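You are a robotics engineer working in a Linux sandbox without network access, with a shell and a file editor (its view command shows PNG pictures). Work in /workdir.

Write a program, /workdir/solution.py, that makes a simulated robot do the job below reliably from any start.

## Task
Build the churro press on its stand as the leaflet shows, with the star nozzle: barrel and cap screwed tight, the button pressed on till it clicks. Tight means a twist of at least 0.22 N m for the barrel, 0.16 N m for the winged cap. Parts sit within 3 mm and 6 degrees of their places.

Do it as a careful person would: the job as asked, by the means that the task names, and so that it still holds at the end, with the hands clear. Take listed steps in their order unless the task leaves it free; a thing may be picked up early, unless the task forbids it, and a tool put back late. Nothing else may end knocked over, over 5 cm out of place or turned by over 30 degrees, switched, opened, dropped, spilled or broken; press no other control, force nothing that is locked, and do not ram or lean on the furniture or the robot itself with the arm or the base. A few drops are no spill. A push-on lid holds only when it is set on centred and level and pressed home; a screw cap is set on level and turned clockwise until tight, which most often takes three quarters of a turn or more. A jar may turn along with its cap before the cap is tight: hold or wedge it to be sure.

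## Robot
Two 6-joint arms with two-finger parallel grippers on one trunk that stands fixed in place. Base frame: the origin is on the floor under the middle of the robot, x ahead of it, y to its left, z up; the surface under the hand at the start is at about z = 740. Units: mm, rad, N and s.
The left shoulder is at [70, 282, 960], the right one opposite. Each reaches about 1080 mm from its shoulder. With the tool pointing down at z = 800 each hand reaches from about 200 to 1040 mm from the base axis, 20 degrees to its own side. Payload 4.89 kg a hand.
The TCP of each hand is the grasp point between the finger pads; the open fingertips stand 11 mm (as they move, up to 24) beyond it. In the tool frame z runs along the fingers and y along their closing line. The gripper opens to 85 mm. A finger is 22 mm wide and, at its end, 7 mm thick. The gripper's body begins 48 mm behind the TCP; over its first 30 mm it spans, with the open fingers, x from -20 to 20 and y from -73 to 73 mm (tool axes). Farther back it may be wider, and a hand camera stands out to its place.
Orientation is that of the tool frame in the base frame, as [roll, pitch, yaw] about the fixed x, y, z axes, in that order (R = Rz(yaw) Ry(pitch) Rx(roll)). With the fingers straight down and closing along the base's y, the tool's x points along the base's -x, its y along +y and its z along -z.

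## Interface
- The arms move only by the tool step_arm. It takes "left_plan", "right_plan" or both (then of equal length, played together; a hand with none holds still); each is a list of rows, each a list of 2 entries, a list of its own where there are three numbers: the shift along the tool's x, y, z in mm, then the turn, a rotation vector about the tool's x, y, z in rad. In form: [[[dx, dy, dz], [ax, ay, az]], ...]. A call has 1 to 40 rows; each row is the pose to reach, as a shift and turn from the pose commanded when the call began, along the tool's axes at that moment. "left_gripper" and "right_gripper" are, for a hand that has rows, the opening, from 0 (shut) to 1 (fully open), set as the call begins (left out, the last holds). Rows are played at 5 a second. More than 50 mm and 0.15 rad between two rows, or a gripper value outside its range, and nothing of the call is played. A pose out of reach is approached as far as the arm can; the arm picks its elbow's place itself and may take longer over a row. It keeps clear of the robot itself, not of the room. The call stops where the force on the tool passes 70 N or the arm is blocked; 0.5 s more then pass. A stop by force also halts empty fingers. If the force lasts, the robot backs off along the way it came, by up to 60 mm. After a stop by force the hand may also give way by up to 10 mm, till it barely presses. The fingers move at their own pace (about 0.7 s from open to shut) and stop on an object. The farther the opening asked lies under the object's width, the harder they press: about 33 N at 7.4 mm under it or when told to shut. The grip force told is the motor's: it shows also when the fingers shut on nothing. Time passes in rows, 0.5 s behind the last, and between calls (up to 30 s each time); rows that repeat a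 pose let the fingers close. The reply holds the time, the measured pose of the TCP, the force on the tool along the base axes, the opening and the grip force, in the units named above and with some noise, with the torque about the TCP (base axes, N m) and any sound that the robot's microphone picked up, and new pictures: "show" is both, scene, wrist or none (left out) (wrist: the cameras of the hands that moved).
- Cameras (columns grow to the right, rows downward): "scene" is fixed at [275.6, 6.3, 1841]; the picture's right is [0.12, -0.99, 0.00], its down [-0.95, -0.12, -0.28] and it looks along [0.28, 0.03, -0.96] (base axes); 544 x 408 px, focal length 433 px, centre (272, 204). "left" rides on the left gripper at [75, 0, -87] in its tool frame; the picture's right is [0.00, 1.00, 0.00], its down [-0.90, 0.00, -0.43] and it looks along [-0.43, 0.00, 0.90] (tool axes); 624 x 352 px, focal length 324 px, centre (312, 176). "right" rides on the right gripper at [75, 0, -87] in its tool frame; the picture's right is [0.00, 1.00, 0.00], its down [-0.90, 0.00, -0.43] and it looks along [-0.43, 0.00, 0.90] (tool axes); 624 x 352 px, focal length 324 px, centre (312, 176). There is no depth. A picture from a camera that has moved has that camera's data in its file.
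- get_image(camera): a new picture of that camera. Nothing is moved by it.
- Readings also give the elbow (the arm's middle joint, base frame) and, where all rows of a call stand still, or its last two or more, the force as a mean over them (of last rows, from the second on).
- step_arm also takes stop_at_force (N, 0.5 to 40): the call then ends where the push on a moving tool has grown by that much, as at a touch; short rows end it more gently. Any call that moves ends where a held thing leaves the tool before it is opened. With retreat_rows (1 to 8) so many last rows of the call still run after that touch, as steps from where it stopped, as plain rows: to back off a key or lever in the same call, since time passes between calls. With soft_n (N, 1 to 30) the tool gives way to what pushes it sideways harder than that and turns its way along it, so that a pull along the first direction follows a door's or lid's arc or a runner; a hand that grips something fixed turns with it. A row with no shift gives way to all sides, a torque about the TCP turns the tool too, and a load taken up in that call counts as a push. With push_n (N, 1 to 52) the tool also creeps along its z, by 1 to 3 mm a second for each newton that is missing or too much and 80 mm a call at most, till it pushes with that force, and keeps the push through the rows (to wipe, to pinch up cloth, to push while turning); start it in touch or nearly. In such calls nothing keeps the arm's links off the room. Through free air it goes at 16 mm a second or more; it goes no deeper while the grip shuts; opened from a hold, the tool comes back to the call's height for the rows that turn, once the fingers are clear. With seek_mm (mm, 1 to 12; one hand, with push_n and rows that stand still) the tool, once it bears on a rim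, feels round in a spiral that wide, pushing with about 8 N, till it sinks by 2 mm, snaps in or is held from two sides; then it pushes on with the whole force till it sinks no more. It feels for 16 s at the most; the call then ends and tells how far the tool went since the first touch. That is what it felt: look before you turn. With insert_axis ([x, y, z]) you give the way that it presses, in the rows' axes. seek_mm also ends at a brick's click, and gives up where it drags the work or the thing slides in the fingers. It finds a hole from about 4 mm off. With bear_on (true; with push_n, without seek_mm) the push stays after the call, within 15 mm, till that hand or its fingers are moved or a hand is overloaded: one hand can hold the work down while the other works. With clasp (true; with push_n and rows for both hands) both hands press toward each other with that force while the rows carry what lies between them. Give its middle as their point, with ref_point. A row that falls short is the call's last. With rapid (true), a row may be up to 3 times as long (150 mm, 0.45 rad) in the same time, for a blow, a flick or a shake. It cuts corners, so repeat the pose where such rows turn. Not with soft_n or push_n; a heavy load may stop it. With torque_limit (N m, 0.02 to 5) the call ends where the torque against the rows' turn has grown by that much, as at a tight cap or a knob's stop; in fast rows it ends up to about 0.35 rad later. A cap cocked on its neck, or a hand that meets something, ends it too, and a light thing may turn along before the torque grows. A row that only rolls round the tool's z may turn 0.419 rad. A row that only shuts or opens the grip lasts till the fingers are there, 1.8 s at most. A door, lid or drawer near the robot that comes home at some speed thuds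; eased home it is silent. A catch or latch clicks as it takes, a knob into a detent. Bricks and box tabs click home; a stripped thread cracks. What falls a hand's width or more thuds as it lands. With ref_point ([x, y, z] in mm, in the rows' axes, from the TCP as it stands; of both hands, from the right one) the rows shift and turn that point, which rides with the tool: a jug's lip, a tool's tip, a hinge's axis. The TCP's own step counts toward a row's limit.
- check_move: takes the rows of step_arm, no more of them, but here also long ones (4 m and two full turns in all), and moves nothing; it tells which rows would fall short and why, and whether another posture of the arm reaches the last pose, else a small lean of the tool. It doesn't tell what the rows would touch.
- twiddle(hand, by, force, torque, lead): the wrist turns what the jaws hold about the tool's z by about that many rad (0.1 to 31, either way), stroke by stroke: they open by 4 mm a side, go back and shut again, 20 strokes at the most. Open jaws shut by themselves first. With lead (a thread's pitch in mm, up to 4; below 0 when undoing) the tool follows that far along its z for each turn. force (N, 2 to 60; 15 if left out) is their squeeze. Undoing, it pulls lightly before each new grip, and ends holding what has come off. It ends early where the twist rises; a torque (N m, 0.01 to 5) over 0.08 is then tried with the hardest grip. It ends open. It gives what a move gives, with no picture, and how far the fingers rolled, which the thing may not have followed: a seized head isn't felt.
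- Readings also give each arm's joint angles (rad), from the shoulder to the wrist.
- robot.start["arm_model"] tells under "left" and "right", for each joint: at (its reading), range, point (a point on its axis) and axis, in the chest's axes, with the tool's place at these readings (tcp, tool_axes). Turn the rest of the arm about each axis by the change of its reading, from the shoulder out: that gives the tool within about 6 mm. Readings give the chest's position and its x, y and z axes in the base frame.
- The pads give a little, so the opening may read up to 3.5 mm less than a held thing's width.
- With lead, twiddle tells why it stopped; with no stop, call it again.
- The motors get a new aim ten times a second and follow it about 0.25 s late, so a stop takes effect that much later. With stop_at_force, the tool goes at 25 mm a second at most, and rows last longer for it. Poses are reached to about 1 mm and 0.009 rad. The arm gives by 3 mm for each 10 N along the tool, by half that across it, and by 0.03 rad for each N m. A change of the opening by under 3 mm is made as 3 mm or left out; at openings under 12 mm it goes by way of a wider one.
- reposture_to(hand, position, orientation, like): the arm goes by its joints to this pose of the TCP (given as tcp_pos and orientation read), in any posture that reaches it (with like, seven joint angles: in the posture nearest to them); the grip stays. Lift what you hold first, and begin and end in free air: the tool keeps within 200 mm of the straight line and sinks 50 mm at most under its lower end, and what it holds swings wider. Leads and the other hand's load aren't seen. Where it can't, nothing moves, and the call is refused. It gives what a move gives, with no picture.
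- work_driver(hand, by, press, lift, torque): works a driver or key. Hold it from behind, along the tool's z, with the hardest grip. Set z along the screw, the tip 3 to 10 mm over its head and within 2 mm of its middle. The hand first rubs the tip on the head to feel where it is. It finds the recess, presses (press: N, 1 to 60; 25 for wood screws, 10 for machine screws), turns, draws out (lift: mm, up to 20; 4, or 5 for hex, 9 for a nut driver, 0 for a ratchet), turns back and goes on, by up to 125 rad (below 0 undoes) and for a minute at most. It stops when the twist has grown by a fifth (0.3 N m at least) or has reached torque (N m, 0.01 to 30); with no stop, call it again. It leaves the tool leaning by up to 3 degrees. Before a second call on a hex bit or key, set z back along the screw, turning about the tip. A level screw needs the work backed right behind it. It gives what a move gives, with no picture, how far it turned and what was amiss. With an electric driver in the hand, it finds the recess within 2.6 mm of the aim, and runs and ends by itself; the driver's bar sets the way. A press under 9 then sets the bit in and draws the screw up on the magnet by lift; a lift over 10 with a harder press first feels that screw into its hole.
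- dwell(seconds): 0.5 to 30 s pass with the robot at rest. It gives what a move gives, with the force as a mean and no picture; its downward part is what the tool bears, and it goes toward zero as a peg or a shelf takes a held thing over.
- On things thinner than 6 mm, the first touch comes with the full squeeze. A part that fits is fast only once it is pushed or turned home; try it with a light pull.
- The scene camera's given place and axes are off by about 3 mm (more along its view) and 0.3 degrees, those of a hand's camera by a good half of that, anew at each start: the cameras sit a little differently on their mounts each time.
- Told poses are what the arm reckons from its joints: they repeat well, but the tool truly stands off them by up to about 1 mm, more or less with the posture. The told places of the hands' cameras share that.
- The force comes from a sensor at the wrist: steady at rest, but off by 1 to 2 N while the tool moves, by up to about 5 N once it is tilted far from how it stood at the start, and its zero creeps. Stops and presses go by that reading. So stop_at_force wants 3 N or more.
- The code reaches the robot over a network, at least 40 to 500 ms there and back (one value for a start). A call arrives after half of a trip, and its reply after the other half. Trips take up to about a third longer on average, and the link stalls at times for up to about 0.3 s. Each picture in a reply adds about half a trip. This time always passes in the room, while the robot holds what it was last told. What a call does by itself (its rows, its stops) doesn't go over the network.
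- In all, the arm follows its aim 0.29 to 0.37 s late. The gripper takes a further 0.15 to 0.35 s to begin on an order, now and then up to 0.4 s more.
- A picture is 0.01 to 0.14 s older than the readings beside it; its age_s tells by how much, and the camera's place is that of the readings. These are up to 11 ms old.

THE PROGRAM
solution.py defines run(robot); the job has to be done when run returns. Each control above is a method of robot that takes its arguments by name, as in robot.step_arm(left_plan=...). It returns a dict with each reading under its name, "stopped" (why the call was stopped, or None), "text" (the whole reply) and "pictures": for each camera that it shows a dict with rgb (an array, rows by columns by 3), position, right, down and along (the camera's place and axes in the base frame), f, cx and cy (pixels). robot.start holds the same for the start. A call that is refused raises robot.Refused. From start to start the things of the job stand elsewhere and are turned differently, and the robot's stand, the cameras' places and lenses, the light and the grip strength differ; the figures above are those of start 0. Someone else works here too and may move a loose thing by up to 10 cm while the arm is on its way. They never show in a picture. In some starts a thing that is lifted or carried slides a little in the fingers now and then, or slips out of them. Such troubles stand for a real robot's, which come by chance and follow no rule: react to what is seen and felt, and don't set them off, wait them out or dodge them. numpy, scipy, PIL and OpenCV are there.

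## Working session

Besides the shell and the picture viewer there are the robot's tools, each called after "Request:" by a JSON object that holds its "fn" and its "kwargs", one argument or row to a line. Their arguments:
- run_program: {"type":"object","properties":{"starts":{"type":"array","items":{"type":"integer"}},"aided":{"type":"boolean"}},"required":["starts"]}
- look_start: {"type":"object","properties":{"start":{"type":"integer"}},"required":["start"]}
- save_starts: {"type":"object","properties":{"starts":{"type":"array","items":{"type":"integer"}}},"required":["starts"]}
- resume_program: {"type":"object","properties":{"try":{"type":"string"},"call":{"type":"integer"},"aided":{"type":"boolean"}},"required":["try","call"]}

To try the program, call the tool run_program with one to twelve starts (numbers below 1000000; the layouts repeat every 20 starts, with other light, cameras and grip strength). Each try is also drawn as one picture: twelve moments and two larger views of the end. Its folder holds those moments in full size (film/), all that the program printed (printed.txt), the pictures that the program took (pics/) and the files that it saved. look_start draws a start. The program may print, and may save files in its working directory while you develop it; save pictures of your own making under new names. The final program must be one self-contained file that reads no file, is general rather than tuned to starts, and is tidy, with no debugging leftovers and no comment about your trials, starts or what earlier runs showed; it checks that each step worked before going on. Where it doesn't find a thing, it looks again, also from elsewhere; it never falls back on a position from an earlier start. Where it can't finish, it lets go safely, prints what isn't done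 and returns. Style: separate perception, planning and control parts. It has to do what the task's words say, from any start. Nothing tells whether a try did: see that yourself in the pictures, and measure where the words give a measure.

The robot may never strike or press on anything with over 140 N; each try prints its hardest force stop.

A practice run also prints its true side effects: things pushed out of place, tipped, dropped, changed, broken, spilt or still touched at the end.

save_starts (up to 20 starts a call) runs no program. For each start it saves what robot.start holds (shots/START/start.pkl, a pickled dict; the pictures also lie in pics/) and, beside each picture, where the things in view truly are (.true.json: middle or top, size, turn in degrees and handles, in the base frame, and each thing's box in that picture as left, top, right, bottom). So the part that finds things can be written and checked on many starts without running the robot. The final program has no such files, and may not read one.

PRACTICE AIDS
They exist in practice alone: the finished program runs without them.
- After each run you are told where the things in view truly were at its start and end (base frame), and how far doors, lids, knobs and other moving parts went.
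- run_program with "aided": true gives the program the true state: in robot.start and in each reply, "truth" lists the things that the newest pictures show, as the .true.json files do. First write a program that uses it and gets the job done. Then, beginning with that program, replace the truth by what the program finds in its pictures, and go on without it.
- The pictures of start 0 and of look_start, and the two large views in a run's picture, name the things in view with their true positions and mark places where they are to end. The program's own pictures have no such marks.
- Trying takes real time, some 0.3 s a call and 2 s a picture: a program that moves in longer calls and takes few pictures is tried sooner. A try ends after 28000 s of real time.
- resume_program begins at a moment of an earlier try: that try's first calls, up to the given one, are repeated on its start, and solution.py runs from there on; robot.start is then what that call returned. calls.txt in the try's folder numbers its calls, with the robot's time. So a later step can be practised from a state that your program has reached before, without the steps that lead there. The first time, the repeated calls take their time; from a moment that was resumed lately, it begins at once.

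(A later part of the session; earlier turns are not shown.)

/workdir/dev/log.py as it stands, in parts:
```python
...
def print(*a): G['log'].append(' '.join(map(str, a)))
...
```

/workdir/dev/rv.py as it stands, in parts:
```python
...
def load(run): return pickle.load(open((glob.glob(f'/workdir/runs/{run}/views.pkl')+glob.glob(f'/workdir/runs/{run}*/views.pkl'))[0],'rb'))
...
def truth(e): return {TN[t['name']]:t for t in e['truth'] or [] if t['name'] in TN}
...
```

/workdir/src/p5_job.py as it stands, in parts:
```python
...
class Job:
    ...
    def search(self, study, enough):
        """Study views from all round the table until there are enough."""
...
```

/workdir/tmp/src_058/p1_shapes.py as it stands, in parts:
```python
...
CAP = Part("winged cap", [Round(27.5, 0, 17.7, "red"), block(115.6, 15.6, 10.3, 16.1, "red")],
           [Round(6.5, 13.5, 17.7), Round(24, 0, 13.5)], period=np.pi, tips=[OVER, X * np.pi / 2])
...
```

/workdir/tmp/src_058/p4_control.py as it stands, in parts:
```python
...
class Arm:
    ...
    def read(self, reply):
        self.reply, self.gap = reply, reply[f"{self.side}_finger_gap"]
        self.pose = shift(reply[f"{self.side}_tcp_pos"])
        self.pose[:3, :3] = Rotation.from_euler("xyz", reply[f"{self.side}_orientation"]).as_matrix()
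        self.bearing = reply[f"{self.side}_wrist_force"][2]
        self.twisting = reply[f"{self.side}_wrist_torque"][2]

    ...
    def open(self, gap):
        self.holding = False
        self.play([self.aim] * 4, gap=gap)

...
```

Request:
{"fn": "run_program", "kwargs": {
  "starts": [144,156,157,158,159,160],
  "aided": true
}}

```text
start 144: the program ran to its end; ended at 901 s after 394 calls; force stops 0; side effects: none; picture: runs/059_start144/film.png
truly, at the start (base frame, mm): churro press stand middle [834.0, 42.0, 753.0], turned -22.0 degrees; nozzle ring middle [543.0, 258.0, 754.0], turned -80.0 degrees; star nozzle middle [650.0, 232.0, 745.0], turned -80.0 degrees; white seal middle [680.0, 423.0, 754.0], turned -122.0 degrees; plunger middle [648.0, 129.0, 837.0], turned -106.0 degrees; wooden handle middle [726.0, -193.0, 748.0], turned -103.0 degrees; barrel middle [569.0, -195.0, 764.0], turned 105.0 degrees; winged cap middle [547.0, 25.0, 749.0], turned -21.0 degrees; black button middle [490.0, 164.0, 748.0], turned 112.0 degrees; round nozzle middle [670.0, 310.0, 745.0], turned -90.0 degrees; seal rest middle [680.0, 423.0, 746.0], turned -122.0 degrees; square nozzle middle [750.0, 355.0, 745.0], turned -90.0 degrees
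truly, at the end (base frame, mm): churro press stand middle [817.0, 61.0, 753.0], turned -23.0 degrees; nozzle ring middle [817.0, 61.0, 770.0], turned -85.0 degrees; wooden handle middle [818.0, 61.0, 951.0], turned -23.0 degrees; barrel middle [817.0, 61.0, 840.0], turned 67.0 degrees; winged cap middle [817.0, 61.0, 902.0], turned -20.0 degrees; black button middle [817.0, 61.0, 967.0], turned 113.0 degrees
nozzle ring: it doesn't go in
winged cap: there is no room to turn it
[394 p72 t901] END built 9 cpu 55

start 156: the program ran to its end; ended at 1017 s after 419 calls; force stops 0; side effects: none; picture: runs/059_start156/film.png
truly, at the start (base frame, mm): churro press stand middle [638.0, 78.0, 753.0], turned -9.0 degrees; nozzle ring middle [658.0, 229.0, 754.0], turned 140.0 degrees; star nozzle middle [818.0, 111.0, 745.0], turned -148.0 degrees; white seal middle [721.0, 366.0, 754.0], turned -121.0 degrees; plunger middle [859.0, 12.0, 837.0], turned -115.0 degrees; wooden handle middle [574.0, -128.0, 748.0], turned -72.0 degrees; barrel middle [682.0, -288.0, 764.0], turned 53.0 degrees; winged cap middle [953.0, -174.0, 749.0], turned 68.0 degrees; black button middle [869.0, -313.0, 748.0], turned 131.0 degrees; round nozzle middle [770.0, 210.0, 745.0], turned -90.0 degrees; seal rest middle [721.0, 366.0, 746.0], turned -121.0 degrees; square nozzle middle [850.0, 255.0, 745.0], turned -90.0 degrees; leaflet middle [1072.0, 271.0, 873.0], turned -84.0 degrees
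truly, at the end (base frame, mm): churro press stand middle [638.0, 78.0, 753.0], turned -9.0 degrees; nozzle ring middle [639.0, 78.0, 770.0], turned 109.0 degrees; plunger middle [639.0, 78.0, 872.0], turned -116.0 degrees; wooden handle middle [639.0, 78.0, 951.0], turned -9.0 degrees; barrel middle [639.0, 78.0, 840.0], turned 50.0 degrees; winged cap middle [639.0, 78.0, 902.0], turned -8.0 degrees; black button middle [639.0, 78.0, 967.0], turned 170.0 degrees
winged cap: the fingers closed to 0 mm instead of 55
[419 p71 t1016] END built 9 cpu 54

start 157: the program ran to its end; ended at 778 s after 410 calls; force stops 0; side effects: none; picture: runs/059_start157/film.png
truly, at the start (base frame, mm): churro press stand middle [669.0, -57.0, 753.0], turned -16.0 degrees; nozzle ring middle [427.0, 135.0, 754.0], turned 49.0 degrees; star nozzle middle [578.0, 141.0, 745.0], turned 102.0 degrees; white seal middle [589.0, 218.0, 754.0], turned -120.0 degrees; plunger middle [371.0, -207.0, 837.0], turned -144.0 degrees; wooden handle middle [629.0, -408.0, 748.0], turned -169.0 degrees; barrel middle [654.0, -277.0, 764.0], turned -125.0 degrees; winged cap middle [513.0, -143.0, 749.0], turned -119.0 degrees; black button middle [839.0, -219.0, 748.0], turned -109.0 degrees; seal rest middle [589.0, 218.0, 746.0], turned -120.0 degrees; round nozzle middle [670.0, 210.0, 745.0], turned -90.0 degrees; square nozzle middle [750.0, 255.0, 745.0], turned -90.0 degrees; leaflet middle [912.0, 321.0, 873.0], turned -85.0 degrees
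truly, at the end (base frame, mm): churro press stand middle [669.0, -57.0, 753.0], turned -16.0 degrees; nozzle ring middle [669.0, -57.0, 770.0], turned 42.0 degrees; star nozzle middle [668.0, -57.0, 765.0], turned 85.0 degrees; white seal middle [669.0, -56.0, 772.0], turned -152.0 degrees; plunger middle [668.0, -57.0, 872.0], turned -134.0 degrees; wooden handle middle [669.0, -57.0, 951.0], turned 164.0 degrees; barrel middle [669.0, -57.0, 840.0], turned -92.0 degrees; winged cap middle [669.0, -57.0, 902.0], turned 165.0 degrees; black button middle [668.0, -57.0, 967.0], turned -102.0 degrees
[410 p66 t778] END built 9 cpu 49

start 158: the program ran to its end; ended at 965 s after 389 calls; force stops 0; side effects: none; picture: runs/059_start158/film.png
truly, at the start (base frame, mm): churro press stand middle [598.0, -16.0, 753.0], turned -65.0 degrees; nozzle ring middle [647.0, 184.0, 754.0], turned -17.0 degrees; star nozzle middle [764.0, 332.0, 745.0], turned 75.0 degrees; white seal middle [645.0, 293.0, 754.0], turned -98.0 degrees; plunger middle [568.0, -203.0, 837.0], turned -55.0 degrees; wooden handle middle [883.0, -71.0, 748.0], turned 148.0 degrees; barrel middle [654.0, -343.0, 764.0], turned -25.0 degrees; winged cap middle [797.0, 59.0, 749.0], turned 45.0 degrees; black button middle [649.0, -154.0, 748.0], turned 97.0 degrees; seal rest middle [645.0, 293.0, 746.0], turned -98.0 degrees; round nozzle middle [720.0, 210.0, 745.0], turned -90.0 degrees; square nozzle middle [800.0, 255.0, 745.0], turned -90.0 degrees; leaflet middle [957.0, 367.0, 873.0], turned -86.0 degrees
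truly, at the end (base frame, mm): churro press stand middle [598.0, -16.0, 753.0], turned -68.0 degrees; nozzle ring middle [598.0, -16.0, 770.0], turned -9.0 degrees; plunger middle [598.0, -16.0, 872.0], turned -39.0 degrees; wooden handle middle [598.0, -15.0, 951.0], turned 115.0 degrees; barrel middle [598.0, -16.0, 840.0], turned -9.0 degrees; winged cap middle [598.0, -16.0, 902.0], turned -66.0 degrees; black button middle [598.0, -16.0, 967.0], turned 105.0 degrees
wooden handle: it slipped out of the fingers
[389 p70 t965] END built 9 cpu 55

start 159: the program ran to its end; ended at 967 s after 423 calls; force stops 0; side effects: none; picture: runs/059_start159/film.png
truly, at the start (base frame, mm): churro press stand middle [673.0, 108.0, 753.0], turned 75.0 degrees; nozzle ring middle [609.0, 272.0, 754.0], turned -121.0 degrees; star nozzle middle [790.0, 402.0, 745.0], turned -84.0 degrees; white seal middle [608.0, 364.0, 754.0], turned -115.0 degrees; plunger middle [911.0, 48.0, 837.0], turned -117.0 degrees; wooden handle middle [897.0, -208.0, 748.0], turned 109.0 degrees; barrel middle [695.0, -73.0, 764.0], turned -55.0 degrees; winged cap middle [462.0, 8.0, 749.0], turned 54.0 degrees; black button middle [758.0, -243.0, 748.0], turned 46.0 degrees; seal rest middle [608.0, 364.0, 746.0], turned -115.0 degrees; round nozzle middle [720.0, 260.0, 745.0], turned -90.0 degrees; square nozzle middle [800.0, 305.0, 745.0], turned -90.0 degrees; leaflet middle [1000.0, 357.0, 873.0], turned -102.0 degrees
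truly, at the end (base frame, mm): churro press stand middle [673.0, 108.0, 753.0], turned 73.0 degrees; nozzle ring middle [673.0, 108.0, 770.0], turned -108.0 degrees; plunger middle [672.0, 107.0, 872.0], turned -125.0 degrees; wooden handle middle [672.0, 107.0, 951.0], turned 75.0 degrees; barrel middle [673.0, 108.0, 840.0], turned -35.0 degrees; winged cap middle [673.0, 108.0, 902.0], turned 75.0 degrees; black button middle [672.0, 107.0, 967.0], turned 69.0 degrees
[423 p66 t967] END built 9 cpu 50

start 160: the program ran to its end; ended at 881 s after 430 calls; force stops 0; side effects: none; picture: runs/059_start160/film.png
truly, at the start (base frame, mm): churro press stand middle [457.0, 86.0, 753.0], turned -74.0 degrees; nozzle ring middle [615.0, 151.0, 754.0], turned 43.0 degrees; star nozzle middle [799.0, 263.0, 745.0], turned -174.0 degrees; white seal middle [594.0, 417.0, 754.0], turned -84.0 degrees; plunger middle [781.0, -221.0, 837.0], turned -64.0 degrees; wooden handle middle [694.0, 170.0, 748.0], turned 80.0 degrees; barrel middle [814.0, -47.0, 764.0], turned -142.0 degrees; winged cap middle [607.0, -256.0, 749.0], turned -64.0 degrees; black button middle [653.0, 61.0, 748.0], turned 1.0 degrees; round nozzle middle [670.0, 310.0, 745.0], turned -90.0 degrees; seal rest middle [594.0, 417.0, 746.0], turned -84.0 degrees; square nozzle middle [750.0, 355.0, 745.0], turned -90.0 degrees; leaflet middle [954.0, 301.0, 873.0], turned -87.0 degrees
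truly, at the end (base frame, mm): churro press stand middle [457.0, 86.0, 753.0], turned -74.0 degrees; nozzle ring middle [457.0, 86.0, 770.0], turned 44.0 degrees; plunger middle [457.0, 86.0, 872.0], turned -36.0 degrees; wooden handle middle [457.0, 87.0, 951.0], turned 106.0 degrees; barrel middle [457.0, 86.0, 840.0], turned -121.0 degrees; winged cap middle [457.0, 86.0, 902.0], turned -72.0 degrees; black button middle [457.0, 86.0, 967.0], turned -10.0 degrees; seal rest middle [594.0, 417.0, 746.0], turned -84.0 degrees
[430 p65 t881] END built 9 cpu 49
```

```bash
cd /workdir; grep -h -B1 SECOND runs/059*/log.txt | grep -v "^--" | awk '{$1=$2=$3="";print}' | paste - - | cut -c1-130; awk '/== winged/,/== wooden/' runs/059_start156/log.txt | grep -v "screw 0.0[0-2]/0.01" | cut -c1-140; awk '/== nozzle ring/,/== star/' runs/059_start144/log.txt | cut -c1-170; for s in 157 159; do awk '/AGAIN/,/seated/' runs/059_start$s/log.txt | grep -o "screw [^ ]* M [^ ]*\|STOP\|AGAIN" | sed 's/screw //; s/0.0[0-2]\/0.01 M//' | tr '\n' ' '; echo; done
```

```text
   seated nozzle ring True 0.46 [ 0.2 -0.8 0.3] err[ 0.5 -0.8 0.8] tilt1/0	   SECOND nozzle ring True True
   seated star nozzle True 0.46 [ 1. -1.9 0.2] err[ 1. -1.1 0.4] tilt0/0	   SECOND star nozzle True True
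   seated seal True 0.44 [-0.1 1. -0.5] err[ 1.1 -1.7 -0.7] tilt0/0	   SECOND seal True True
   seated plunger True 0.30 [ 0.5 0.4 -0.3] err[ 0.3 0.2 -1.1] tilt0/0	   SECOND plunger True True
   seated wooden handle True 0.49 [ 0.4 -0.3 -0.1] err[ 0. -0.7 -0.2] tilt0/0	   SECOND wooden handle True True
   seated nozzle ring True 0.45 [-0.4 0.5 0.5] err[-0.2 0.7 0.2] tilt0/0	   SECOND nozzle ring True True
   seated star nozzle True 0.44 [ 0.9 0.9 -0.1] err[-0.3 0.9 -0.3] tilt0/0	   SECOND star nozzle True True
   seated seal True 0.40 [ 0.1 2.1 -0.3] err[-0. 0.8 -1.2] tilt0/0	   SECOND seal True True
   seated plunger True 0.30 [ 1.2 0.2 -0.3] err[ 0.9 0.1 -1. ] tilt0/0	   SECOND plunger True True
   seated wooden handle True 0.52 [ 0.4 0.5 -0.7] err[ 0.3 -0. -0.4] tilt1/0	   SECOND wooden handle True True
   seated nozzle ring True 0.58 [ 0.1 -0.5 0.7] err[ 0.1 -0.8 0.9] tilt1/0	   SECOND nozzle ring True True
   seated star nozzle True 0.57 [ 0.2 0.1 -0.2] err[ 0.4 -0.6 0.3] tilt0/0	   SECOND star nozzle True True
   seated seal True 0.43 [-0.2 2.1 -0.6] err[ 0.3 -0.5 -0.9] tilt0/0	   SECOND seal True True
   seated plunger True 0.40 [-0.4 0.9 -0.1] err[ 0.4 0.8 -0.2] tilt1/0	   SECOND plunger True True
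   seated wooden handle True 0.55 [ 0.5 0.5 -1.2] err[ 0.2 1. -0.9] tilt1/0	   SECOND wooden handle True True
   seated nozzle ring True 0.36 [ 1.5 -0.3 -0.8] err[ 1.6 -0. -1.3] tilt1/0	   SECOND nozzle ring True True
   seated star nozzle True 0.36 [ 1.1 -0.8 -0.2] err[ 1.5 -0.8 -0.8] tilt0/0	   SECOND star nozzle True True
   seated seal True 0.41 [-0.2 1.1 -0.5] err[ 1.1 -0.9 -0.7] tilt0/0	   SECOND seal True True
   seated plunger True 0.32 [ 2.4 1.9 -0.4] err[ 1.5 1.8 -0.6] tilt0/0	   SECOND plunger True True
   seated wooden handle True 0.50 [ 0.5 0.3 -0.3] err[ 0.7 -0.1 -0.1] tilt2/0	   SECOND wooden handle True True
   seated nozzle ring True 0.50 [-0.2 0.1 0.2] err[-0.3 -0.1 0. ] tilt1/0	   SECOND nozzle ring True True
   seated star nozzle True 0.54 [ 0.5 0.4 -0.1] err[ 0.3 0.3 -0.6] tilt0/0	   SECOND star nozzle True True
   seated seal True 0.36 [-1.1 0.9 -0.5] err[ 0.5 -0.3 -0.1] tilt0/0	   SECOND seal True True
   seated plunger True 0.32 [-0.9 -1.1 0.1] err[ 0.7 -0.2 -1. ] tilt0/0	   SECOND plunger True True
   seated wooden handle True 0.50 [ 0.3 0.5 -1.1] err[ 0.1 -0.6 -1.7] tilt1/0	   SECOND wooden handle True True
   seated nozzle ring True 0.61 [-0. -0.5 0.3] err[ 0.2 -0.4 0.1] tilt0/0	   SECOND nozzle ring True True
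   seated star nozzle True 0.56 [ 0.3 -0.2 -0.1] err[ 0. -1. -0.3] tilt0/0	   SECOND star nozzle True True
   seated seal True 0.49 [-1.8 0.7 -0.2] err[-0.4 -1.2 -0.9] tilt0/0	   SECOND seal True True
   seated plunger True 0.29 [-2. -1. 0.3] err[-2.1 -1.4 -0.9] tilt0/0	   SECOND plunger True True
   seated wooden handle True 0.59 [-0.2 -0.4 -1.2] err[ 0.3 -0.3 -1.4] tilt0/0	   SECOND wooden handle True True
[228 p46 t580] == winged cap
[228 p46 t580]  plan ('right', False, 'lean15/15', 'tilt0>0', array([ 803.6, -173.2,  744. ])) 1.0s
[232 p47 t596]  find winged cap True 0.42 err[ 0.1  0.6 -0.2] tilt0/0 0.5s
[232 p47 t596]  plan ('right', False, 'lean15/15', 'tilt0>0', array([ 803.1, -173.4,  744. ])) 0.5s
[234 p48 t602]  find winged cap True 0.45 err[ 0.1  0.1 -0.7] tilt0/0 0.5s
[238 p48 t613]  shut 54.7 29.6
[240 p49 t616]  hand SLID 0.50 d [-1.2  0.   1.3] [-0.  -1.2  0. ] err[ 0.2  1.  -1.4] tilt1/0
[242 p50 t620]  hand 0.50 d [-0. -0.  0.] [-0. -0. -0.] err[ 1.2  1.1 -2. ] tilt0/1
[244 p50 t625]  touch True z738.5 [-1.6  0.2  0.4]
[246 p50 t629]  plan ('right', True, 'lean0/0', 'tilt0>0', array([638.7,  78.2, 904.7])) 0.1s
[249 p51 t637]  find winged cap True 0.41 err[-0.   0.4 -0.2] tilt0/0 0.5s
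[249 p51 t637]  plan ('right', True, 'lean0/0', 'tilt0>0', array([638.7,  78.2, 904.7])) 0.1s
[251 p52 t644]  find winged cap True 0.48 err[-0.2 -0.4 -0.6] tilt0/0 0.5s
winged cap: the fingers closed to 0 mm instead of 55
[255 p52 t654]  plan ('right', True, 'lean0/0', 'tilt0>0', array([638.7,  78.2, 904.7])) 0.1s
[258 p53 t663]  find winged cap True 0.39 err[ 0.5  0.6 -0.3] tilt0/0 0.4s
[258 p53 t663]  plan ('right', True, 'lean0/0', 'tilt0>0', array([638.7,  78.2, 904.7])) 0.1s
[260 p54 t670]  find winged cap True 0.48 err[ 0.3 -0.1 -0.5] tilt0/0 0.4s
[264 p54 t680]  shut 54.7 29.0
[266 p55 t682]  hand 0.43 d [ 0.1 -0.   0. ] [ 0.  -0.  -0.1] err[ 0.3 -0.2 -0. ] tilt0/0
[269 p56 t692]  hand 0.39 d [-0.   0.1  0. ] [-0. -0.  0.] err[-0.2 -0.3 -0.6] tilt0/0
[269 p56 t692]  base True 0.36 err[ 1.2  0.3 -0.7] tilt0/0 | e ring 0.46 [-0.5  0.3] | barrel 0.26 [-1.  0.] | lunger 0.27 [-0.4 -0.2]
[271 p57 t696]  hand 0.36 d [ 0.  -0.1  0. ] [ 0. -0. -0.] err[ 0.1  0.3 -0.8] tilt0/0
[274 p57 t706]  touch False h26.3 [-0.9  0.2 -0.4]
[276 p57 t710]  touch True h6.3 [-0.2 -0.2  0.2]
[281 p57 t720]  screw 2.27/2.27 M 0.02 h5.1 [-1.6 -0.9  1.6] 
[287 p57 t735]  shut 54.7 29.6
[289 p57 t742]  screw 3.14/3.14 M 0.01 h3.9 [-1.1  0.   1.4] 
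[295 p57 t757]  shut 54.7 29.9
[297 p57 t764]  screw 3.14/3.14 M 0.04 h2.4 [-1.5 -0.6  3.9] 
[303 p57 t778]  shut 54.7 30.2
[305 p57 t785]  screw 3.14/3.14 M 0.03 h0.7 [-0.1 -1.   3.9] 
[311 p57 t801]  shut 54.7 30.3
[312 p57 t802]  screw 0.54/0.54 M 0.16 h0.4 [-1.1 -1.3  3.7] 
[338 p57 t836]  ! AGAIN
[344 p57 t851]  shut 54.7 29.1
[349 p57 t859]  screw 0.01/5.32 M -0.24 h0.4 [-0.9  0.   0.1] STOP
[351 p57 t862]  screw 0.06/0.60 M 0.06 h0.4 [-0.8 -0.5  0.3] STOP
[368 p58 t887]  seated winged cap True 0.54 [ 0.1 -0.3  0.2] err[ 0.3  0.  -0.6] tilt1/0
[368 p58 t887] == wooden handle
[38 p12 t101] == nozzle ring
[38 p12 t101]  plan ('left', True, 'lean0/0', 'tilt0>0', array([815.6,  60.6, 762.2])) 0.1s
[41 p13 t109]   OTHER MOVED stand [815.0, 61.0, 769.0] [815.0, 61.0, 753.0]
[41 p13 t109]  find nozzle ring True 0.50 err[ 0.8 -0.6 -0.1] tilt0/0 0.2s
[41 p13 t109]  plan ('left', True, 'lean0/0', 'tilt0>0', array([815.6,  60.6, 762.2])) 0.1s
[43 p14 t115]  find nozzle ring True 0.59 err[-0.1  0.   0.1] tilt0/0 0.2s
[47 p14 t124]  shut 56.0 40.5
[49 p15 t127]  hand 0.56 d [-0.2  0.  -0. ] [-0.   0.   0.1] err[ 0.9 -0.3  0.4] tilt0/0
[51 p16 t134]  hand 0.47 d [-0.1  0.  -0. ] [ 0. -0. -0.] err[0.2 0.1 0.8] tilt0/0
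[51 p16 t134]  base True 0.52 err[ 0.8 -0.3  0.4] tilt0/0
[53 p17 t137]  hand 0.48 d [ 0.  0. -0.] [ 0. -0. -0.] err[ 0.8 -0.4  0.6] tilt0/0
[55 p17 t141]  touch True h3.9 [ 1.1 -0.6  0.5]
[56 p17 t158]   !   e first touch: [0.4, 0.3, 0.3]
[57 p17 t160]  push (8,) {'seek': 3} 1.7 h4.3
[58 p17 t161]  touch True h4.2 [ 5.7 -1.6  1. ]
nozzle ring: it doesn't go in
[60 p18 t164]  hand SLID 0.55 d [ 0.5 -0.   3.4] [0.1 0.4 0.1] err[-0.4 -0.2  1.4] tilt1/0
[60 p18 t164]  base True 0.56 err[ 0.3 -0.2  0.5] tilt0/0
[62 p19 t168]  hand 0.59 d [0. 0. 0.] [-0.  0. -0.] err[-0.2 -0.5  0.9] tilt1/0
[64 p19 t172]  touch True h0.6 [ 1.3 -1.   0.3]
[69 p20 t180]  seated nozzle ring True 0.52 [-0.5 -0.3  0.8] err[-0.1 -0.4  1.3] tilt0/0
[71 p21 t186]  seated nozzle ring True 0.46 [ 0.2 -0.8  0.3] err[ 0.5 -0.8  0.8] tilt1/0
[71 p21 t186]  SECOND nozzle ring True True
[71 p21 t186] == star nozzle
AGAIN 0.02/5.76 M -0.47 STOP - -0.04 0.04/0.60 M -0.02 STOP  0.02 0.01/0.60 M -0.01 STOP  0.05 0.00/0.60 M -0.01 STOP  0.15  0.24  0.17  0.16  0.13  0.11  0.19  0.32  0.39  0.46  0.51 AGAIN 0.02/5.41 M -0.31 STOP  -0.05 0.05/0.60 M -0.02 STOP  0.06 0.01/0.60 M -0.03 STOP  0.19  0.28  0.38  0.35  0.35  0.3  0.2  0.21  0.25  0.28  0.46  0.51 
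AGAIN 0.02/5.76 M -0.3 STOP - -0.02 0.06/0.60 M -0.02 STOP  0.17  0.2  0.19  0.17  0.12  0.1 0.07/0.60 M -0.02 STOP  0.05 0.00/0.60 M -0.02 STOP  0.23  0.44  0.43  0.44  0.44  0.43  0.42  0.38  0.37  0.35  0.34  0.33  0.31  0.31  0.28  0.27  0.25  0.24  0.22  0.2 AGAIN 0.01/3.40 M -0.07 STOP - 0.03 0.06/0.60 M 0.04 STOP  0.47  0.72 
```

```bash
cd /workdir; cat > tmp/b10.py <<'EOF'
exec(open('/workdir/dev/rv.py').read())
import re,collections
V=load('059_start156')
for n in (51,52,53): print(n,truth(V[n])[CAP]['centre'],truth(V[n])[CAP].get('yaw'))
P=collections.defaultdict(list); E=collections.defaultdict(list)
for f in sorted(glob.glob('/workdir/runs/0[45]*/log.txt')):
    part=None; ms=collections.defaultdict(list); again=False
    for l in open(f):
        m=re.search(r'== (.*)',l)
        if m: part=m[1]; again=False
        if 'AGAIN' in l: again=True
        if 'crack' in l: print(f,l)
        m=re.search(r'screw \S+ M (\S+)',l)
        if m and not again: ms[part].append(float(m[1]))
    for k,v in ms.items(): P[k].append(max(v)); E[k].append(len(v))
for k in P: print(k,len(P[k]),np.percentile(P[k],[0,2,10,50,90,98,100]),np.percentile(E[k],[50,90,100]))
EOF
python3 tmp/b10.py
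```

```text
51 [803.0, -175.0, 749.0] 60.0
52 [803.0, -175.0, 749.0] 60.0
53 [868.0, -225.0, 749.0] 59.0
barrel 105 [0.35 0.37 0.42 0.49 0.53 0.57 0.59] [ 14.  30. 325.]
winged cap 102 [0.44 0.46 0.48 0.53 0.67 0.74 0.75] [32.  45.9 50. ]
```

```bash
cd /workdir && ./mk.sh final && wc -l solution.py && awk 'length>120' solution.py | wc -l && python -m pyflakes solution.py 2>&1 | head; ls runs | tail -3; cat mk.sh
```

```text
1952 solution.py
1952 solution.py
0
python3.13: No module named pyflakes
059_start158
059_start159
059_start160
#!/bin/bash
# mk.sh [final]: assemble solution.py
cd /workdir
if [ "$1" = final ]; then cat src/p*.py > solution.py; else cat src/p*.py dev/log.py $1 > solution.py; fi
python3 -c "import ast;ast.parse(open('solution.py').read())" && wc -l solution.py
```

```bash
cd /workdir && cat src/p5_job.py
```

```text
# ======================================================================================
# The job
# ======================================================================================

FASTENED = (BARREL, CAP, BUTTON)  # the parts that are screwed or clicked on
THREADS = {BARREL: 15.85, CAP: 12.63}  # how far each thread turns
TIGHT = {BARREL: 0.22, CAP: 0.16}  # the least twists that the task asks for
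FIRM = 0.46  # the twist that is aimed at, short of that at which the stand would turn along
PAST_SHOULDER = 26.0  # at this height over its seat, the cap has the plunger's thick rod in its hole
CLICK_FORCE = 20.0


class Failure(Exception):
    """The job can't be finished."""


class Job:
    """Takes the parts one by one, and sees that each is home before it goes on."""
    STEPS = 30  # the most that are spent on one part
    # Where the left hand looks from, as x, y and heading in degrees; the right one mirrors it.
    PARKING = (330, 400, 0)
    STATIONS = [(350, 200, 0), (560, 200, 0), (770, 200, 0)]
    MORE_STATIONS = [(700, 430, -90), (430, 450, -90), (520, 200, -150), (450, 200, 90), (700, 200, 90)]

    def __init__(self, robot):
        self.arms = {side: Arm(robot, side) for side in ("left", "right")}
        self.scene = Scene()
        self.planner = Planner(self.scene, {side: arm.kinematics for side, arm in self.arms.items()},
                               {side: arm.sight for side, arm in self.arms.items()})
        self.arm = self.arms["right"]  # the one at work; the other is parked
        self.plan = self.in_hand = None  # while a part is held
        self.fastened = set()  # the parts that were felt to get tight or heard to click

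    # ---- getting about

    @property
    def load(self):
        return self.plan and (self.plan.part, self.in_hand)

    def go(self, goal, gap=FULL_GAP):
        """Bring the hand to a pose, over everything, with the part that it holds or else so far open."""
        arm, load = self.arm, self.load
        path = self.planner.route(arm.side, arm.aim, goal, arm.gap if load else gap, load)
        if path is None:
            raise Mishap("no way was found for the hand")
        if not load and arm.gap < gap - 3:
            arm.move(path[0], step=45)
        arm.move(*path, step=30 if load else 45, gap=None if load else gap)

    def go_to_station(self, x, y, heading):
        sign = 1 if self.arm.side == "left" else -1
        self.go(self.planner.station(x, sign * y, sign * heading * DEG))

    def use(self, side):
        if side != self.arm.side:
            self.go_to_station(*self.PARKING)
            self.arm = self.arms[side]

    # ---- looking

    def survey(self):
        """Calibrate both cameras and find everything on the table."""
        views = []
        for side in self.arms:
            self.use(side)
            for station in (self.STATIONS[0], *self.MORE_STATIONS):
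                self.go_to_station(*station)
                if self.arm.calibrate():
                    break
            for station in self.STATIONS:
                self.go_to_station(*station)
                views.append(self.arm.look())
        self.scene.take_stock(views)
        self.search(lambda view: self.scene.take_stock([view]), lambda: not self.scene.missing())

    def search(self, study, enough):
        """Study views from all round the table until there are enough."""
        sides = sorted(self.arms, key=lambda side: side != self.arm.side)
        for stations, side in product((self.STATIONS, self.MORE_STATIONS), sides):
            for station in stations:
                if enough():
                    return
                self.use(side)
                self.go_to_station(*station)
                study(self.arm.look())

    def look_for(self, part):
        """Look for a part from here, with an eye on the things round it. Returns whether it was found."""
        view = self.arm.look()
        found = self.scene.find(part, [view])
        self.scene.review(view, part)
        return found

    def locate(self, part, near=None):
        """Look where a part should be and, if it isn't there, everywhere."""
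        found = []
        if near is None and part in self.scene.poses:
            near = place(self.scene.poses[part], part.middle)
        if near is not None:
            self.go(self.planner.lookout(self.arm.side, near))
            found.append(self.look_for(part))
        self.search(lambda view: found.append(self.scene.find(part, [view])), lambda: any(found))
        if not any(found):
            raise Failure(f"the {part.name} is nowhere to be seen")

    def follow_strays(self):
        """Find the things again that someone has moved, since they may now be in the way."""
        for thing in list(self.scene.strayed):
            self.scene.strayed.discard(thing)
            with suppress(Failure):
                self.locate(thing)

    def check_hand(self):
        """Look whether the held part has slid in the fingers. Returns the view."""
        part, view = self.plan.part, self.arm.look()
        in_hand = measure_in_hand(part, self.in_hand, view, self.scene.things(part))
        if in_hand is not None:
            self.in_hand = in_hand
        elif self.plan.into_press:
            raise Mishap("it doesn't lie in the fingers as it should")
        self.scene.poses[part] = view.tool @ self.in_hand
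        return view

    # ---- taking and putting down

    def take(self, part, choose):
        """Pick a part up, for the transfer that `choose` plans from where it lies."""
        plan = choose(part, self.scene.poses[part])
        self.use(plan.side if plan else self.planner.nearest_arm(self.scene.poses[part][:3, 3]))
        self.locate(part)
        for _ in range(4):
            self.follow_strays()
            expected = self.scene.poses[part]
            plan = choose(part, expected)
            if plan is None:
                raise Mishap("no way was found to take it")
            self.use(plan.side)
            self.planner.failed.append(expected @ plan.grasp)
            self.go(self.planner.viewpoint(plan.side, part, expected @ plan.grasp, plan.hold))
            if not self.look_for(part):
                self.locate(part)
            elif alike(part, expected, self.scene.poses[part]) and not self.scene.strayed:
                self.grasp(plan)
                self.planner.failed.pop()
                return
        raise Mishap("it doesn't lie still")

    def grasp(self, plan):
        """Close on the part, lift it a little and see how it lies in the fingers."""
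        arm, part, pose = self.arm, plan.part, self.scene.poses[plan.part]
        tool = pose @ plan.grasp
        arm.open(plan.hold.opening)
        self.go(self.planner.backed_off(part, pose, tool, plan.hold), plan.hold.opening)
        if arm.touch(tool, force=6, step=5):
            if np.linalg.norm(arm.pose[:3, 3] - tool[:3, 3]) > 2.5:
                raise Mishap("the fingers met something on their way in")
            arm.move(raised(tool, arm.pose[2, 3] + 0.5 - tool[2, 3]))
        arm.shut(plan.hold)
        self.plan, self.in_hand = plan, inverse(arm.pose) @ pose
        self.in_hand[1, 3] = inverse(plan.grasp)[1, 3]
        self.scene.fallen.discard(part)
        if not self.is_started():
            arm.heard = ""
            arm.move(raised(arm.aim, 5 if part is STAND else 14), step=10)
            self.check_hand()

    def tool_for(self, pose):
        return pose @ inverse(self.in_hand)

    def release(self):
        """Open the fingers and draw the hand back off the part."""
        arm, part, hold, pose = self.arm, self.plan.part, self.plan.hold, self.arm.pose @ self.in_hand
        self.scene.poses[part], self.plan = pose, None
        arm.open(hold.opening)
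        arm.move(self.planner.backed_off(part, pose, arm.aim, hold), step=15)

    def put_down(self):
        """Set the held part on the table where the plan ends, and let go."""
        self.go(self.tool_for(raised(self.planner.landing(self.plan, self.in_hand), 10)))
        self.check_hand()
        part, goal = self.plan.part, self.planner.landing(self.plan, self.in_hand)
        self.arm.move(self.tool_for(raised(goal, 10)))
        self.arm.touch(self.tool_for(part.resting(goal, self.scene.table - 4)), force=15 if part is STAND else 4)
        self.release()
        self.scene.poses[part] = part.resting(self.scene.poses[part], self.scene.table)

    # ---- fitting

    def over_seat(self, height, on=None):
        """The tool pose that holds the part so high over its seat, turned to end as it should."""
        part = self.plan.part
        seat = self.scene.seat(part, on) @ turn(Z * THREADS.get(part, 0))
        return self.tool_for(raised(like(seat, self.plan.goal, part.period if part in KEYED else 0), height))

    def over_press(self, clearance):
        """The tool pose that holds the part so far above the topmost thing that it has to pass."""
        part = self.plan.part
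        height = self.scene.top() + clearance - self.scene.seat(part)[2, 3]
        return self.over_seat(height, PLUNGER if part is CAP else None)

    def line_up(self):
        """Bring the held part right over the press, measuring both from close by."""
        self.go(self.planner.beside(self.arm.side, self.over_press(Planner.HOVER), self.arm.gap, self.load))
        if not self.scene.measure_press(self.check_hand()):
            self.go(self.planner.lookout(self.arm.side, self.scene.poses[STAND][:3, 3]))
            self.scene.find(STAND, [self.check_hand()])
            raise Mishap("the press isn't where it was")
        self.arm.move(self.over_press(Planner.HOVER), self.over_press(10), step=15)
        self.check_hand()
        self.arm.move(self.over_press(5))

    def height(self):
        """Of the held part over its seat."""
        return (self.arm.pose @ self.in_hand)[2, 3] - self.scene.seat(self.plan.part)[2, 3]

    def sink(self, height, beyond):
        """Let the held part down to a height, or a little beyond, feeling for the opening at a rim."""
        for attempt in range(2):
            if attempt:
                self.arm.push(8, seek=3 + self.plan.mishaps)
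            met = self.arm.touch(raised(self.arm.aim, height - beyond - self.height()))
            if self.height() < height + 3.5 and (met or not beyond):
                return
        raise Mishap("it doesn't go in")

    def lower(self):
        """Let the held part down into the press until it bears, or the fingers do."""
        part, entry = self.plan.part, FITTING[self.plan.part][1]
        if part in (STAR, SEAL):
            entry = self.height() + self.scene.top() - place(self.arm.pose, Z * fingertip(self.arm.gap))[2]
        if part is CAP:
            self.sink(PAST_SHOULDER, 0)
            self.arm.move(self.over_seat(PAST_SHOULDER - 5))
        self.sink(entry, 8)

    def is_started(self):
        """Whether the held part sits on the start of its thread or catch, or deeper."""
        part, pose = self.plan.part, self.arm.pose @ self.in_hand
        return part in FASTENED and self.scene.sits(part, pose, FITTING[part][1] + 2.5, 2.3)

    def set_in(self):
        """Lower the held part into the press, fasten it if it needs that, let go and look."""
        part = self.plan.part
        if not self.is_started():
            self.line_up()
            self.lower()
        if part in THREADS:
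            self.screw_tight()
        if part is BUTTON:
            self.click()
        tool = self.arm.aim
        self.release()
        self.inspect(part, tool)

    def screw_tight(self):
        """Turn stroke by stroke, slowly near the end, until the hand at rest feels a twist well over the least."""
        def sunk_under(depth):
            return self.height() > max(start - depth, 3.5)

        arm, part = self.arm, self.plan.part
        axis, whole = self.scene.seat(part)[:3, 3], THREADS[part]
        start, zero, turned, twists, wary = self.height(), arm.steady_twisting(), 0.0, [0.0], False
        while twists[-1] < FIRM and not (turned > 2 * np.pi and sunk_under(1.2)):
            slipping = max(twists) > 0.15 and np.argmax(twists) < len(twists) - 18
            if slipping and sorted(twists)[-2] > TIGHT[part] + 0.06:
                break
            if turned > whole + 2 * np.pi:
                raise Failure(f"the {part.name} turns without getting tight")
            room, left = self.planner.room_to_turn(arm.side, part, arm.aim, -1), whole - turned
            if room < 10 * DEG:
                self.regrip(axis)
            elif not slipping and (arm.reply["stopped"] or abs(twists[-1]) > 0.09):
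                turned += arm.screw(axis, 0.015, 0.02)
            else:
                angle, step = (0.6, 0.015) if wary or slipping or left < 0.5 else (left - 0.4, 0.14)
                turned += arm.screw(axis, min(angle, room), step, push_n=4, torque_limit=0.15)
                wary = bool(arm.reply["stopped"])
            twists = twists[:1 if slipping else None] + [arm.twisting - zero]
        if sunk_under(1.2):
            arm.screw(axis, -min(turned, self.planner.room_to_turn(arm.side, part, arm.aim, 1)) - 0.01, 0.14)
            arm.move(raised(arm.aim, 20), step=5)
            raise Mishap("its thread doesn't take")
        if sunk_under(FITTING[part][1] - 2):
            raise Failure(f"the {part.name} jams before it is down")
        self.fastened.add(part)

    def regrip(self, axis):
        """Let go, turn the hand back as far as there is room, and take hold again."""
        arm, part, hold, pose = self.arm, self.plan.part, self.plan.hold, self.arm.pose @ self.in_hand
        arm.open(hold.opening)
        arm.move(raised(arm.aim, 14 if part is CAP else 1))
        room = self.planner.room_to_turn(arm.side, part, arm.aim, 1)
        back = (room + 0.01) // (hold.step * DEG) * hold.step * DEG
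        if not back:
            raise Mishap("there is no room to turn it")
        arm.screw(axis, -back, 0.14)
        z = max((pose @ self.plan.grasp)[2, 3], self.scene.top() - PALM + 4)
        arm.move(upright([*axis[:2], z], yaw_of(arm.aim) + np.pi) @ turn(Y * np.pi), step=8)
        arm.shut(hold)
        self.in_hand = inverse(arm.pose) @ upright([*axis[:2], pose[2, 3]], yaw_of(pose))

    def click(self):
        """Press the held button on, harder if need be, until its catch has been heard."""
        for force in (CLICK_FORCE, 1.6 * CLICK_FORCE):
            self.arm.push(force)
            if "snap" in self.arm.heard or "click" in self.arm.heard:
                self.fastened.add(BUTTON)
                return

    def inspect(self, part, tool):
        """See how a part sits that the tool has let go of on the press; if it seems amiss, from higher up too."""
        arm, scene = self.arm, self.scene
        heights = (0,) if part in self.fastened else (0, FITTING[part][1] / 2)
        arm.move(self.planner.viewpoint(arm.side, part, tool, FITTING[part][0]))
        arm.open(FULL_GAP)
        seen = scene.measure_on_press(part, arm.look(), heights)
        if part in self.fastened or seen and self.is_home(part):
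            return
        self.go(self.planner.lookout(arm.side, place(scene.seat(part), part.middle)))
        if not scene.measure_on_press(part, arm.look(), heights) and not seen:
            scene.fallen.add(part)
            self.locate(part)

    def is_home(self, part):
        """Whether a part has been fastened or, if it needs no fastening, was last seen on its seat."""
        return part in self.fastened if part in FASTENED else self.scene.sits(part, self.scene.poses[part], 2.5, 3.5)

    # ---- the whole

    def work(self, part, done, choose):
        """Take and place a part, and recover from mishaps, until it is as it should be."""
        for _ in range(self.STEPS):
            try:
                if self.plan and not self.arm.holding:
                    self.retrieve()
                elif self.plan and self.plan.mishaps > 3:
                    self.plan = self.planner.way_out(self.plan, self.in_hand)
                elif self.plan:
                    (self.set_in if self.plan.into_press else self.put_down)()
                elif part not in self.scene.poses:
                    self.locate(part)
                elif done():
                    return
                else:
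                    self.take(part, choose)
            except Mishap as mishap:
                print(f"{part.name}: {mishap}")
                if self.plan:
                    self.plan.mishaps += 1
        raise Failure(f"the {part.name} couldn't be put in place")

    def retrieve(self):
        """Look for the part that has left the fingers."""
        part, self.plan = self.plan.part, None
        spot = place(self.arm.pose @ self.in_hand, part.middle)
        del self.scene.poses[part]
        self.scene.fallen.add(part)
        self.arm.wait(2)
        self.locate(part, spot)

    def build(self):
        """Bring the stand within reach if it isn't, and fit the parts in the leaflet's order."""
        scene, planner = self.scene, self.planner
        self.survey()
        self.work(STAND, lambda: planner.builders(scene.poses[STAND][:3, 3]), planner.stand_move)
        for part in PRESS[1:]:
            self.work(part, lambda: self.is_home(part), planner.move_for)
            scene.build_in(part)
        self.go_to_station(*self.PARKING)

    def let_go(self):
        """Put down what is held, and bring the hand clear, as far as that can be done."""
        with suppress(Mishap):
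            if self.plan and self.arm.holding and not self.is_started():
                self.plan = self.planner.way_out(self.plan, self.in_hand)
                self.put_down()
        with suppress(Mishap):
            if self.plan:
                self.release()
            self.go_to_station(*self.PARKING)


def run(robot):
    job = Job(robot)
    try:
        job.build()
        print("The churro press is built.")
    except (Failure, Mishap) as trouble:
        print(f"Stopped, because {trouble}. Not done:", ", ".join(p.name for p in PRESS if p not in job.scene.built))
        job.let_go()
```

```bash
cd /workdir && ./mk.sh && cat dev/log.py | head -80
```

```text
2057 solution.py


# ---- dev logging
import time as _time, pickle as _pickle, traceback as _tb
np.set_printoptions(precision=1, suppress=True, linewidth=200)
NAMES = {'churro press stand': STAND, 'nozzle ring': RING, 'star nozzle': STAR, 'white seal': SEAL, 'barrel': BARREL, 'plunger': PLUNGER,
         'winged cap': CAP, 'wooden handle': HANDLE, 'black button': BUTTON, 'seal rest': SEAL_REST, 'round nozzle': ROUND_NOZZLE, 'square nozzle': SQUARE_NOZZLE}
G = dict(n=0, pics=0, truth={}, job=None, t=0, shots=[], moved={})
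_print = print; G['log'] = []
def print(*a): G['log'].append(' '.join(map(str, a)))
def _say(*a): print(f"[{G['n']} p{G['pics']} t{G['t']:.0f}]", *a)
def _err(part, pose):
    t = G['truth'].get(part)
    if not t: return ''
    return f"err{place(pose, part.middle) - t['centre']} tilt{np.degrees(tilt_of(pose)):.0f}/{t['tilt']}"
class _Robot:
    def __init__(s, r): s.r = r; s.start = r.start; s.Refused = r.Refused
    def __getattr__(s, k):
        f = getattr(s.r, k)
        def call(**kw):
            if G['n'] > G.get('most', 700): raise RuntimeError('too many calls')
            o = f(**kw); G['n'] += 1; G['t'] = o.get('t', G['t'])
            if o.get('pictures'):
                G['pics'] += 1
                job = G['job']
                for t in o.get('truth') or []:
                    p = NAMES.get(t['name'])
                    if not p: continue
                    old = G['truth'].get(p)
                    if old and p is not G.get('part') and p not in job.scene.built[1:] and np.linalg.norm(np.subtract(old['centre'], t['centre'])) > 4: _say('  OTHER MOVED', p.name, old['centre'], t['centre'])
                    G['truth'][p] = t
            x = o['text'].partition('heard')[2].split('\n')[0]
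            st = (o['stopped'] or '').split(';')[0]
            if x or (st and 'as was asked' not in st and 'amount asked' not in st) or 'seek_mm' in kw:
                _say('  !', st, x, ' | '.join(l for l in o['text'].split('\n') if 'first touch' in l)[-30:] if 'seek_mm' in kw else '')
            return o
        return call
def _wrap(cls, name, after):
    f = getattr(cls, name) if isinstance(cls, type) else globals()[name]
    def g(*a, **k):
        t0 = _time.process_time(); r = f(*a, **k); G['dt'] = _time.process_time() - t0
        after(r, *a, **k); return r
    if isinstance(cls, type): setattr(cls, name, g)
    else: globals()[name] = g
def _keep(kind, part, views, **kw):
    G['shots'].append(dict(kind=kind, part=part.name, n=G['n'], pics=[v.number for v in views], truth=G['truth'].get(part), **kw))
_look = Arm.look
def _look2(s):
    v = _look(s); v.number = G['pics']
    G.setdefault('views', {})[v.number] = dict(pic={**s.reply['pictures'][s.side], 'rgb': cv2.imencode('.png', s.reply['pictures'][s.side]['rgb'])[1]}, mount=s.mount, tool=s.pose, gap=s.gap,
        things={p.name: q for p, q in G['job'].scene.poses.items()}, built=[p.name for p in G['job'].scene.built], truth=s.reply.get('truth'), table=G['job'].scene.table,
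        part=G['part'].name if G.get('part') else None, in_hand=G['job'].in_hand if G['job'].plan else None)
    return v
Arm.look = _look2
def _sc(s, part, view, held=()): return agreement(part, s.poses[part], view, [*s.things(part), *held])[0] if part in s.poses else -1
_wrap(Scene, 'review', lambda r, s, view, part: (s.strayed or G['dt'] > 4) and _say(' review STRAYED', [p.name for p in s.strayed], f"{G['dt']:.1f}s"))
_wrap(Scene, 'find', lambda r, s, part, views, *a: len(views) == 1 and (r or not a) and _say(' find', part.name, r, f"{_sc(s, part, views[0]):.2f}", _err(part, s.poses[part]) if r else '', f"{G['dt']:.1f}s"))
_wrap(Scene, 'take_stock', lambda r, s, views: _say('stock missing', [p.name for p in s.missing()], 'rest' if SEAL_REST in s.poses else 'NOREST', f"{G['dt']:.1f}s",
      [(p.name, _err(p, q)) for p, q in s.poses.items() if p in G['truth'] and np.linalg.norm(place(q, p.middle) - G['truth'][p]['centre']) > 6],
      'standyaw', round(np.degrees(yaw_of(s.poses[STAND]))) if STAND in s.poses else None, G['truth'].get(STAND, {}).get('yaw')))
_wrap(Scene, 'measure_press', lambda r, s, view: _say(' base', r, f"{_sc(s, STAND, view):.2f} {_err(STAND, s.poses[STAND])}", *[f"| {p.name[-6:]} {_sc(s, p, view):.2f} {s.poses[p][:2, 3] - s.poses[STAND][:2, 3]}" for p in s.built[1:] if p not in (STAR, SEAL)]))
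_wrap(Scene, 'measure_on_press', lambda r, s, part, view, h: _say(' seated', part.name, r, f"{_sc(s, part, view):.2f}", s.poses[part][:3, 3] - s.seat(part)[:3, 3] if r else '', _err(part, s.poses[part]) if r else ''))
def _ih(r, part, in_hand, view, others):
    if r is None: return _say(' hand NONE')
    d = r @ inverse(in_hand)
    _say(' hand' if abs(r[2, 3] - in_hand[2, 3]) < 0.3 and np.abs(rotvec_of(d)[:2]).max() < 0.004 else ' hand SLID', f"{agreement(part, view.tool @ r, view, others)[0]:.2f}", 'd', r[:3, 3] - in_hand[:3, 3], np.degrees(rotvec_of(d)), _err(part, view.tool @ r))
_wrap(None, 'measure_in_hand', _ih)
def _pl(r, s, part, pose, *a):
    if not a: _say(' plan', r and (r.side, r.into_press, 'lean%.0f/%.0f' % tuple(np.degrees(np.arccos(-(q @ r.grasp)[2, 2].clip(-1, 1))) for q in (pose, r.goal)), 'tilt%.0f>%.0f' % (np.degrees(tilt_of(pose)), np.degrees(tilt_of(r.goal))), r.goal[:3, 3]), f"{_time.process_time() - G['t0']:.1f}s")
_nm = Planner.next_move
def _nm2(s, part, pose, *a):
    if not a: G['t0'] = _time.process_time()
    r = _nm(s, part, pose, *a); _pl(r, s, part, pose, *a); return r
Planner.next_move = _nm2
_wrap(Planner, 'pinch', lambda r, s, part, pose: _say(' ! pinch', r and (r.side, round(r.hold.width, 1), r.hold.bite, r.goal[:3, 3]), '%.1fs' % G['dt']))
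_wrap(Arm, 'shut', lambda r, s, w: _say(' shut', s.gap, s.reply[s.side + '_grasp_force']))
_wrap(Arm, 'touch', lambda r, s, goal, **k: G['job'].plan and _say(' touch', r, 'h%.1f' % G['job'].height() if G['job'].plan.into_press else 'z%.1f' % (s.pose @ G['job'].in_hand)[2, 3], np.array(s.reply[s.side + '_wrist_force'])))
_wrap(Arm, 'touch', lambda r, s, goal, **k: r and not G['job'].plan and _say(' ! approach stopped', s.pose[:3, 3] - goal[:3, 3], np.array(s.reply[s.side + '_wrist_force']), s.reply['stopped'][:60]))
_wrap(Arm, 'screw', lambda r, s, axis, angle, step, **k: angle > 0 and _say(' screw %.2f/%.2f' % (r, angle), 'M', s.twisting, 'h%.1f' % G['job'].height(), np.array(s.reply[s.side + '_wrist_force']), 'STOP' if s.reply['stopped'] else ''))
_wrap(Arm, 'push', lambda r, s, *a, **k: G['job'].plan and _say(' push', a, k, s.bearing, 'h%.1f' % G['job'].height()))
```

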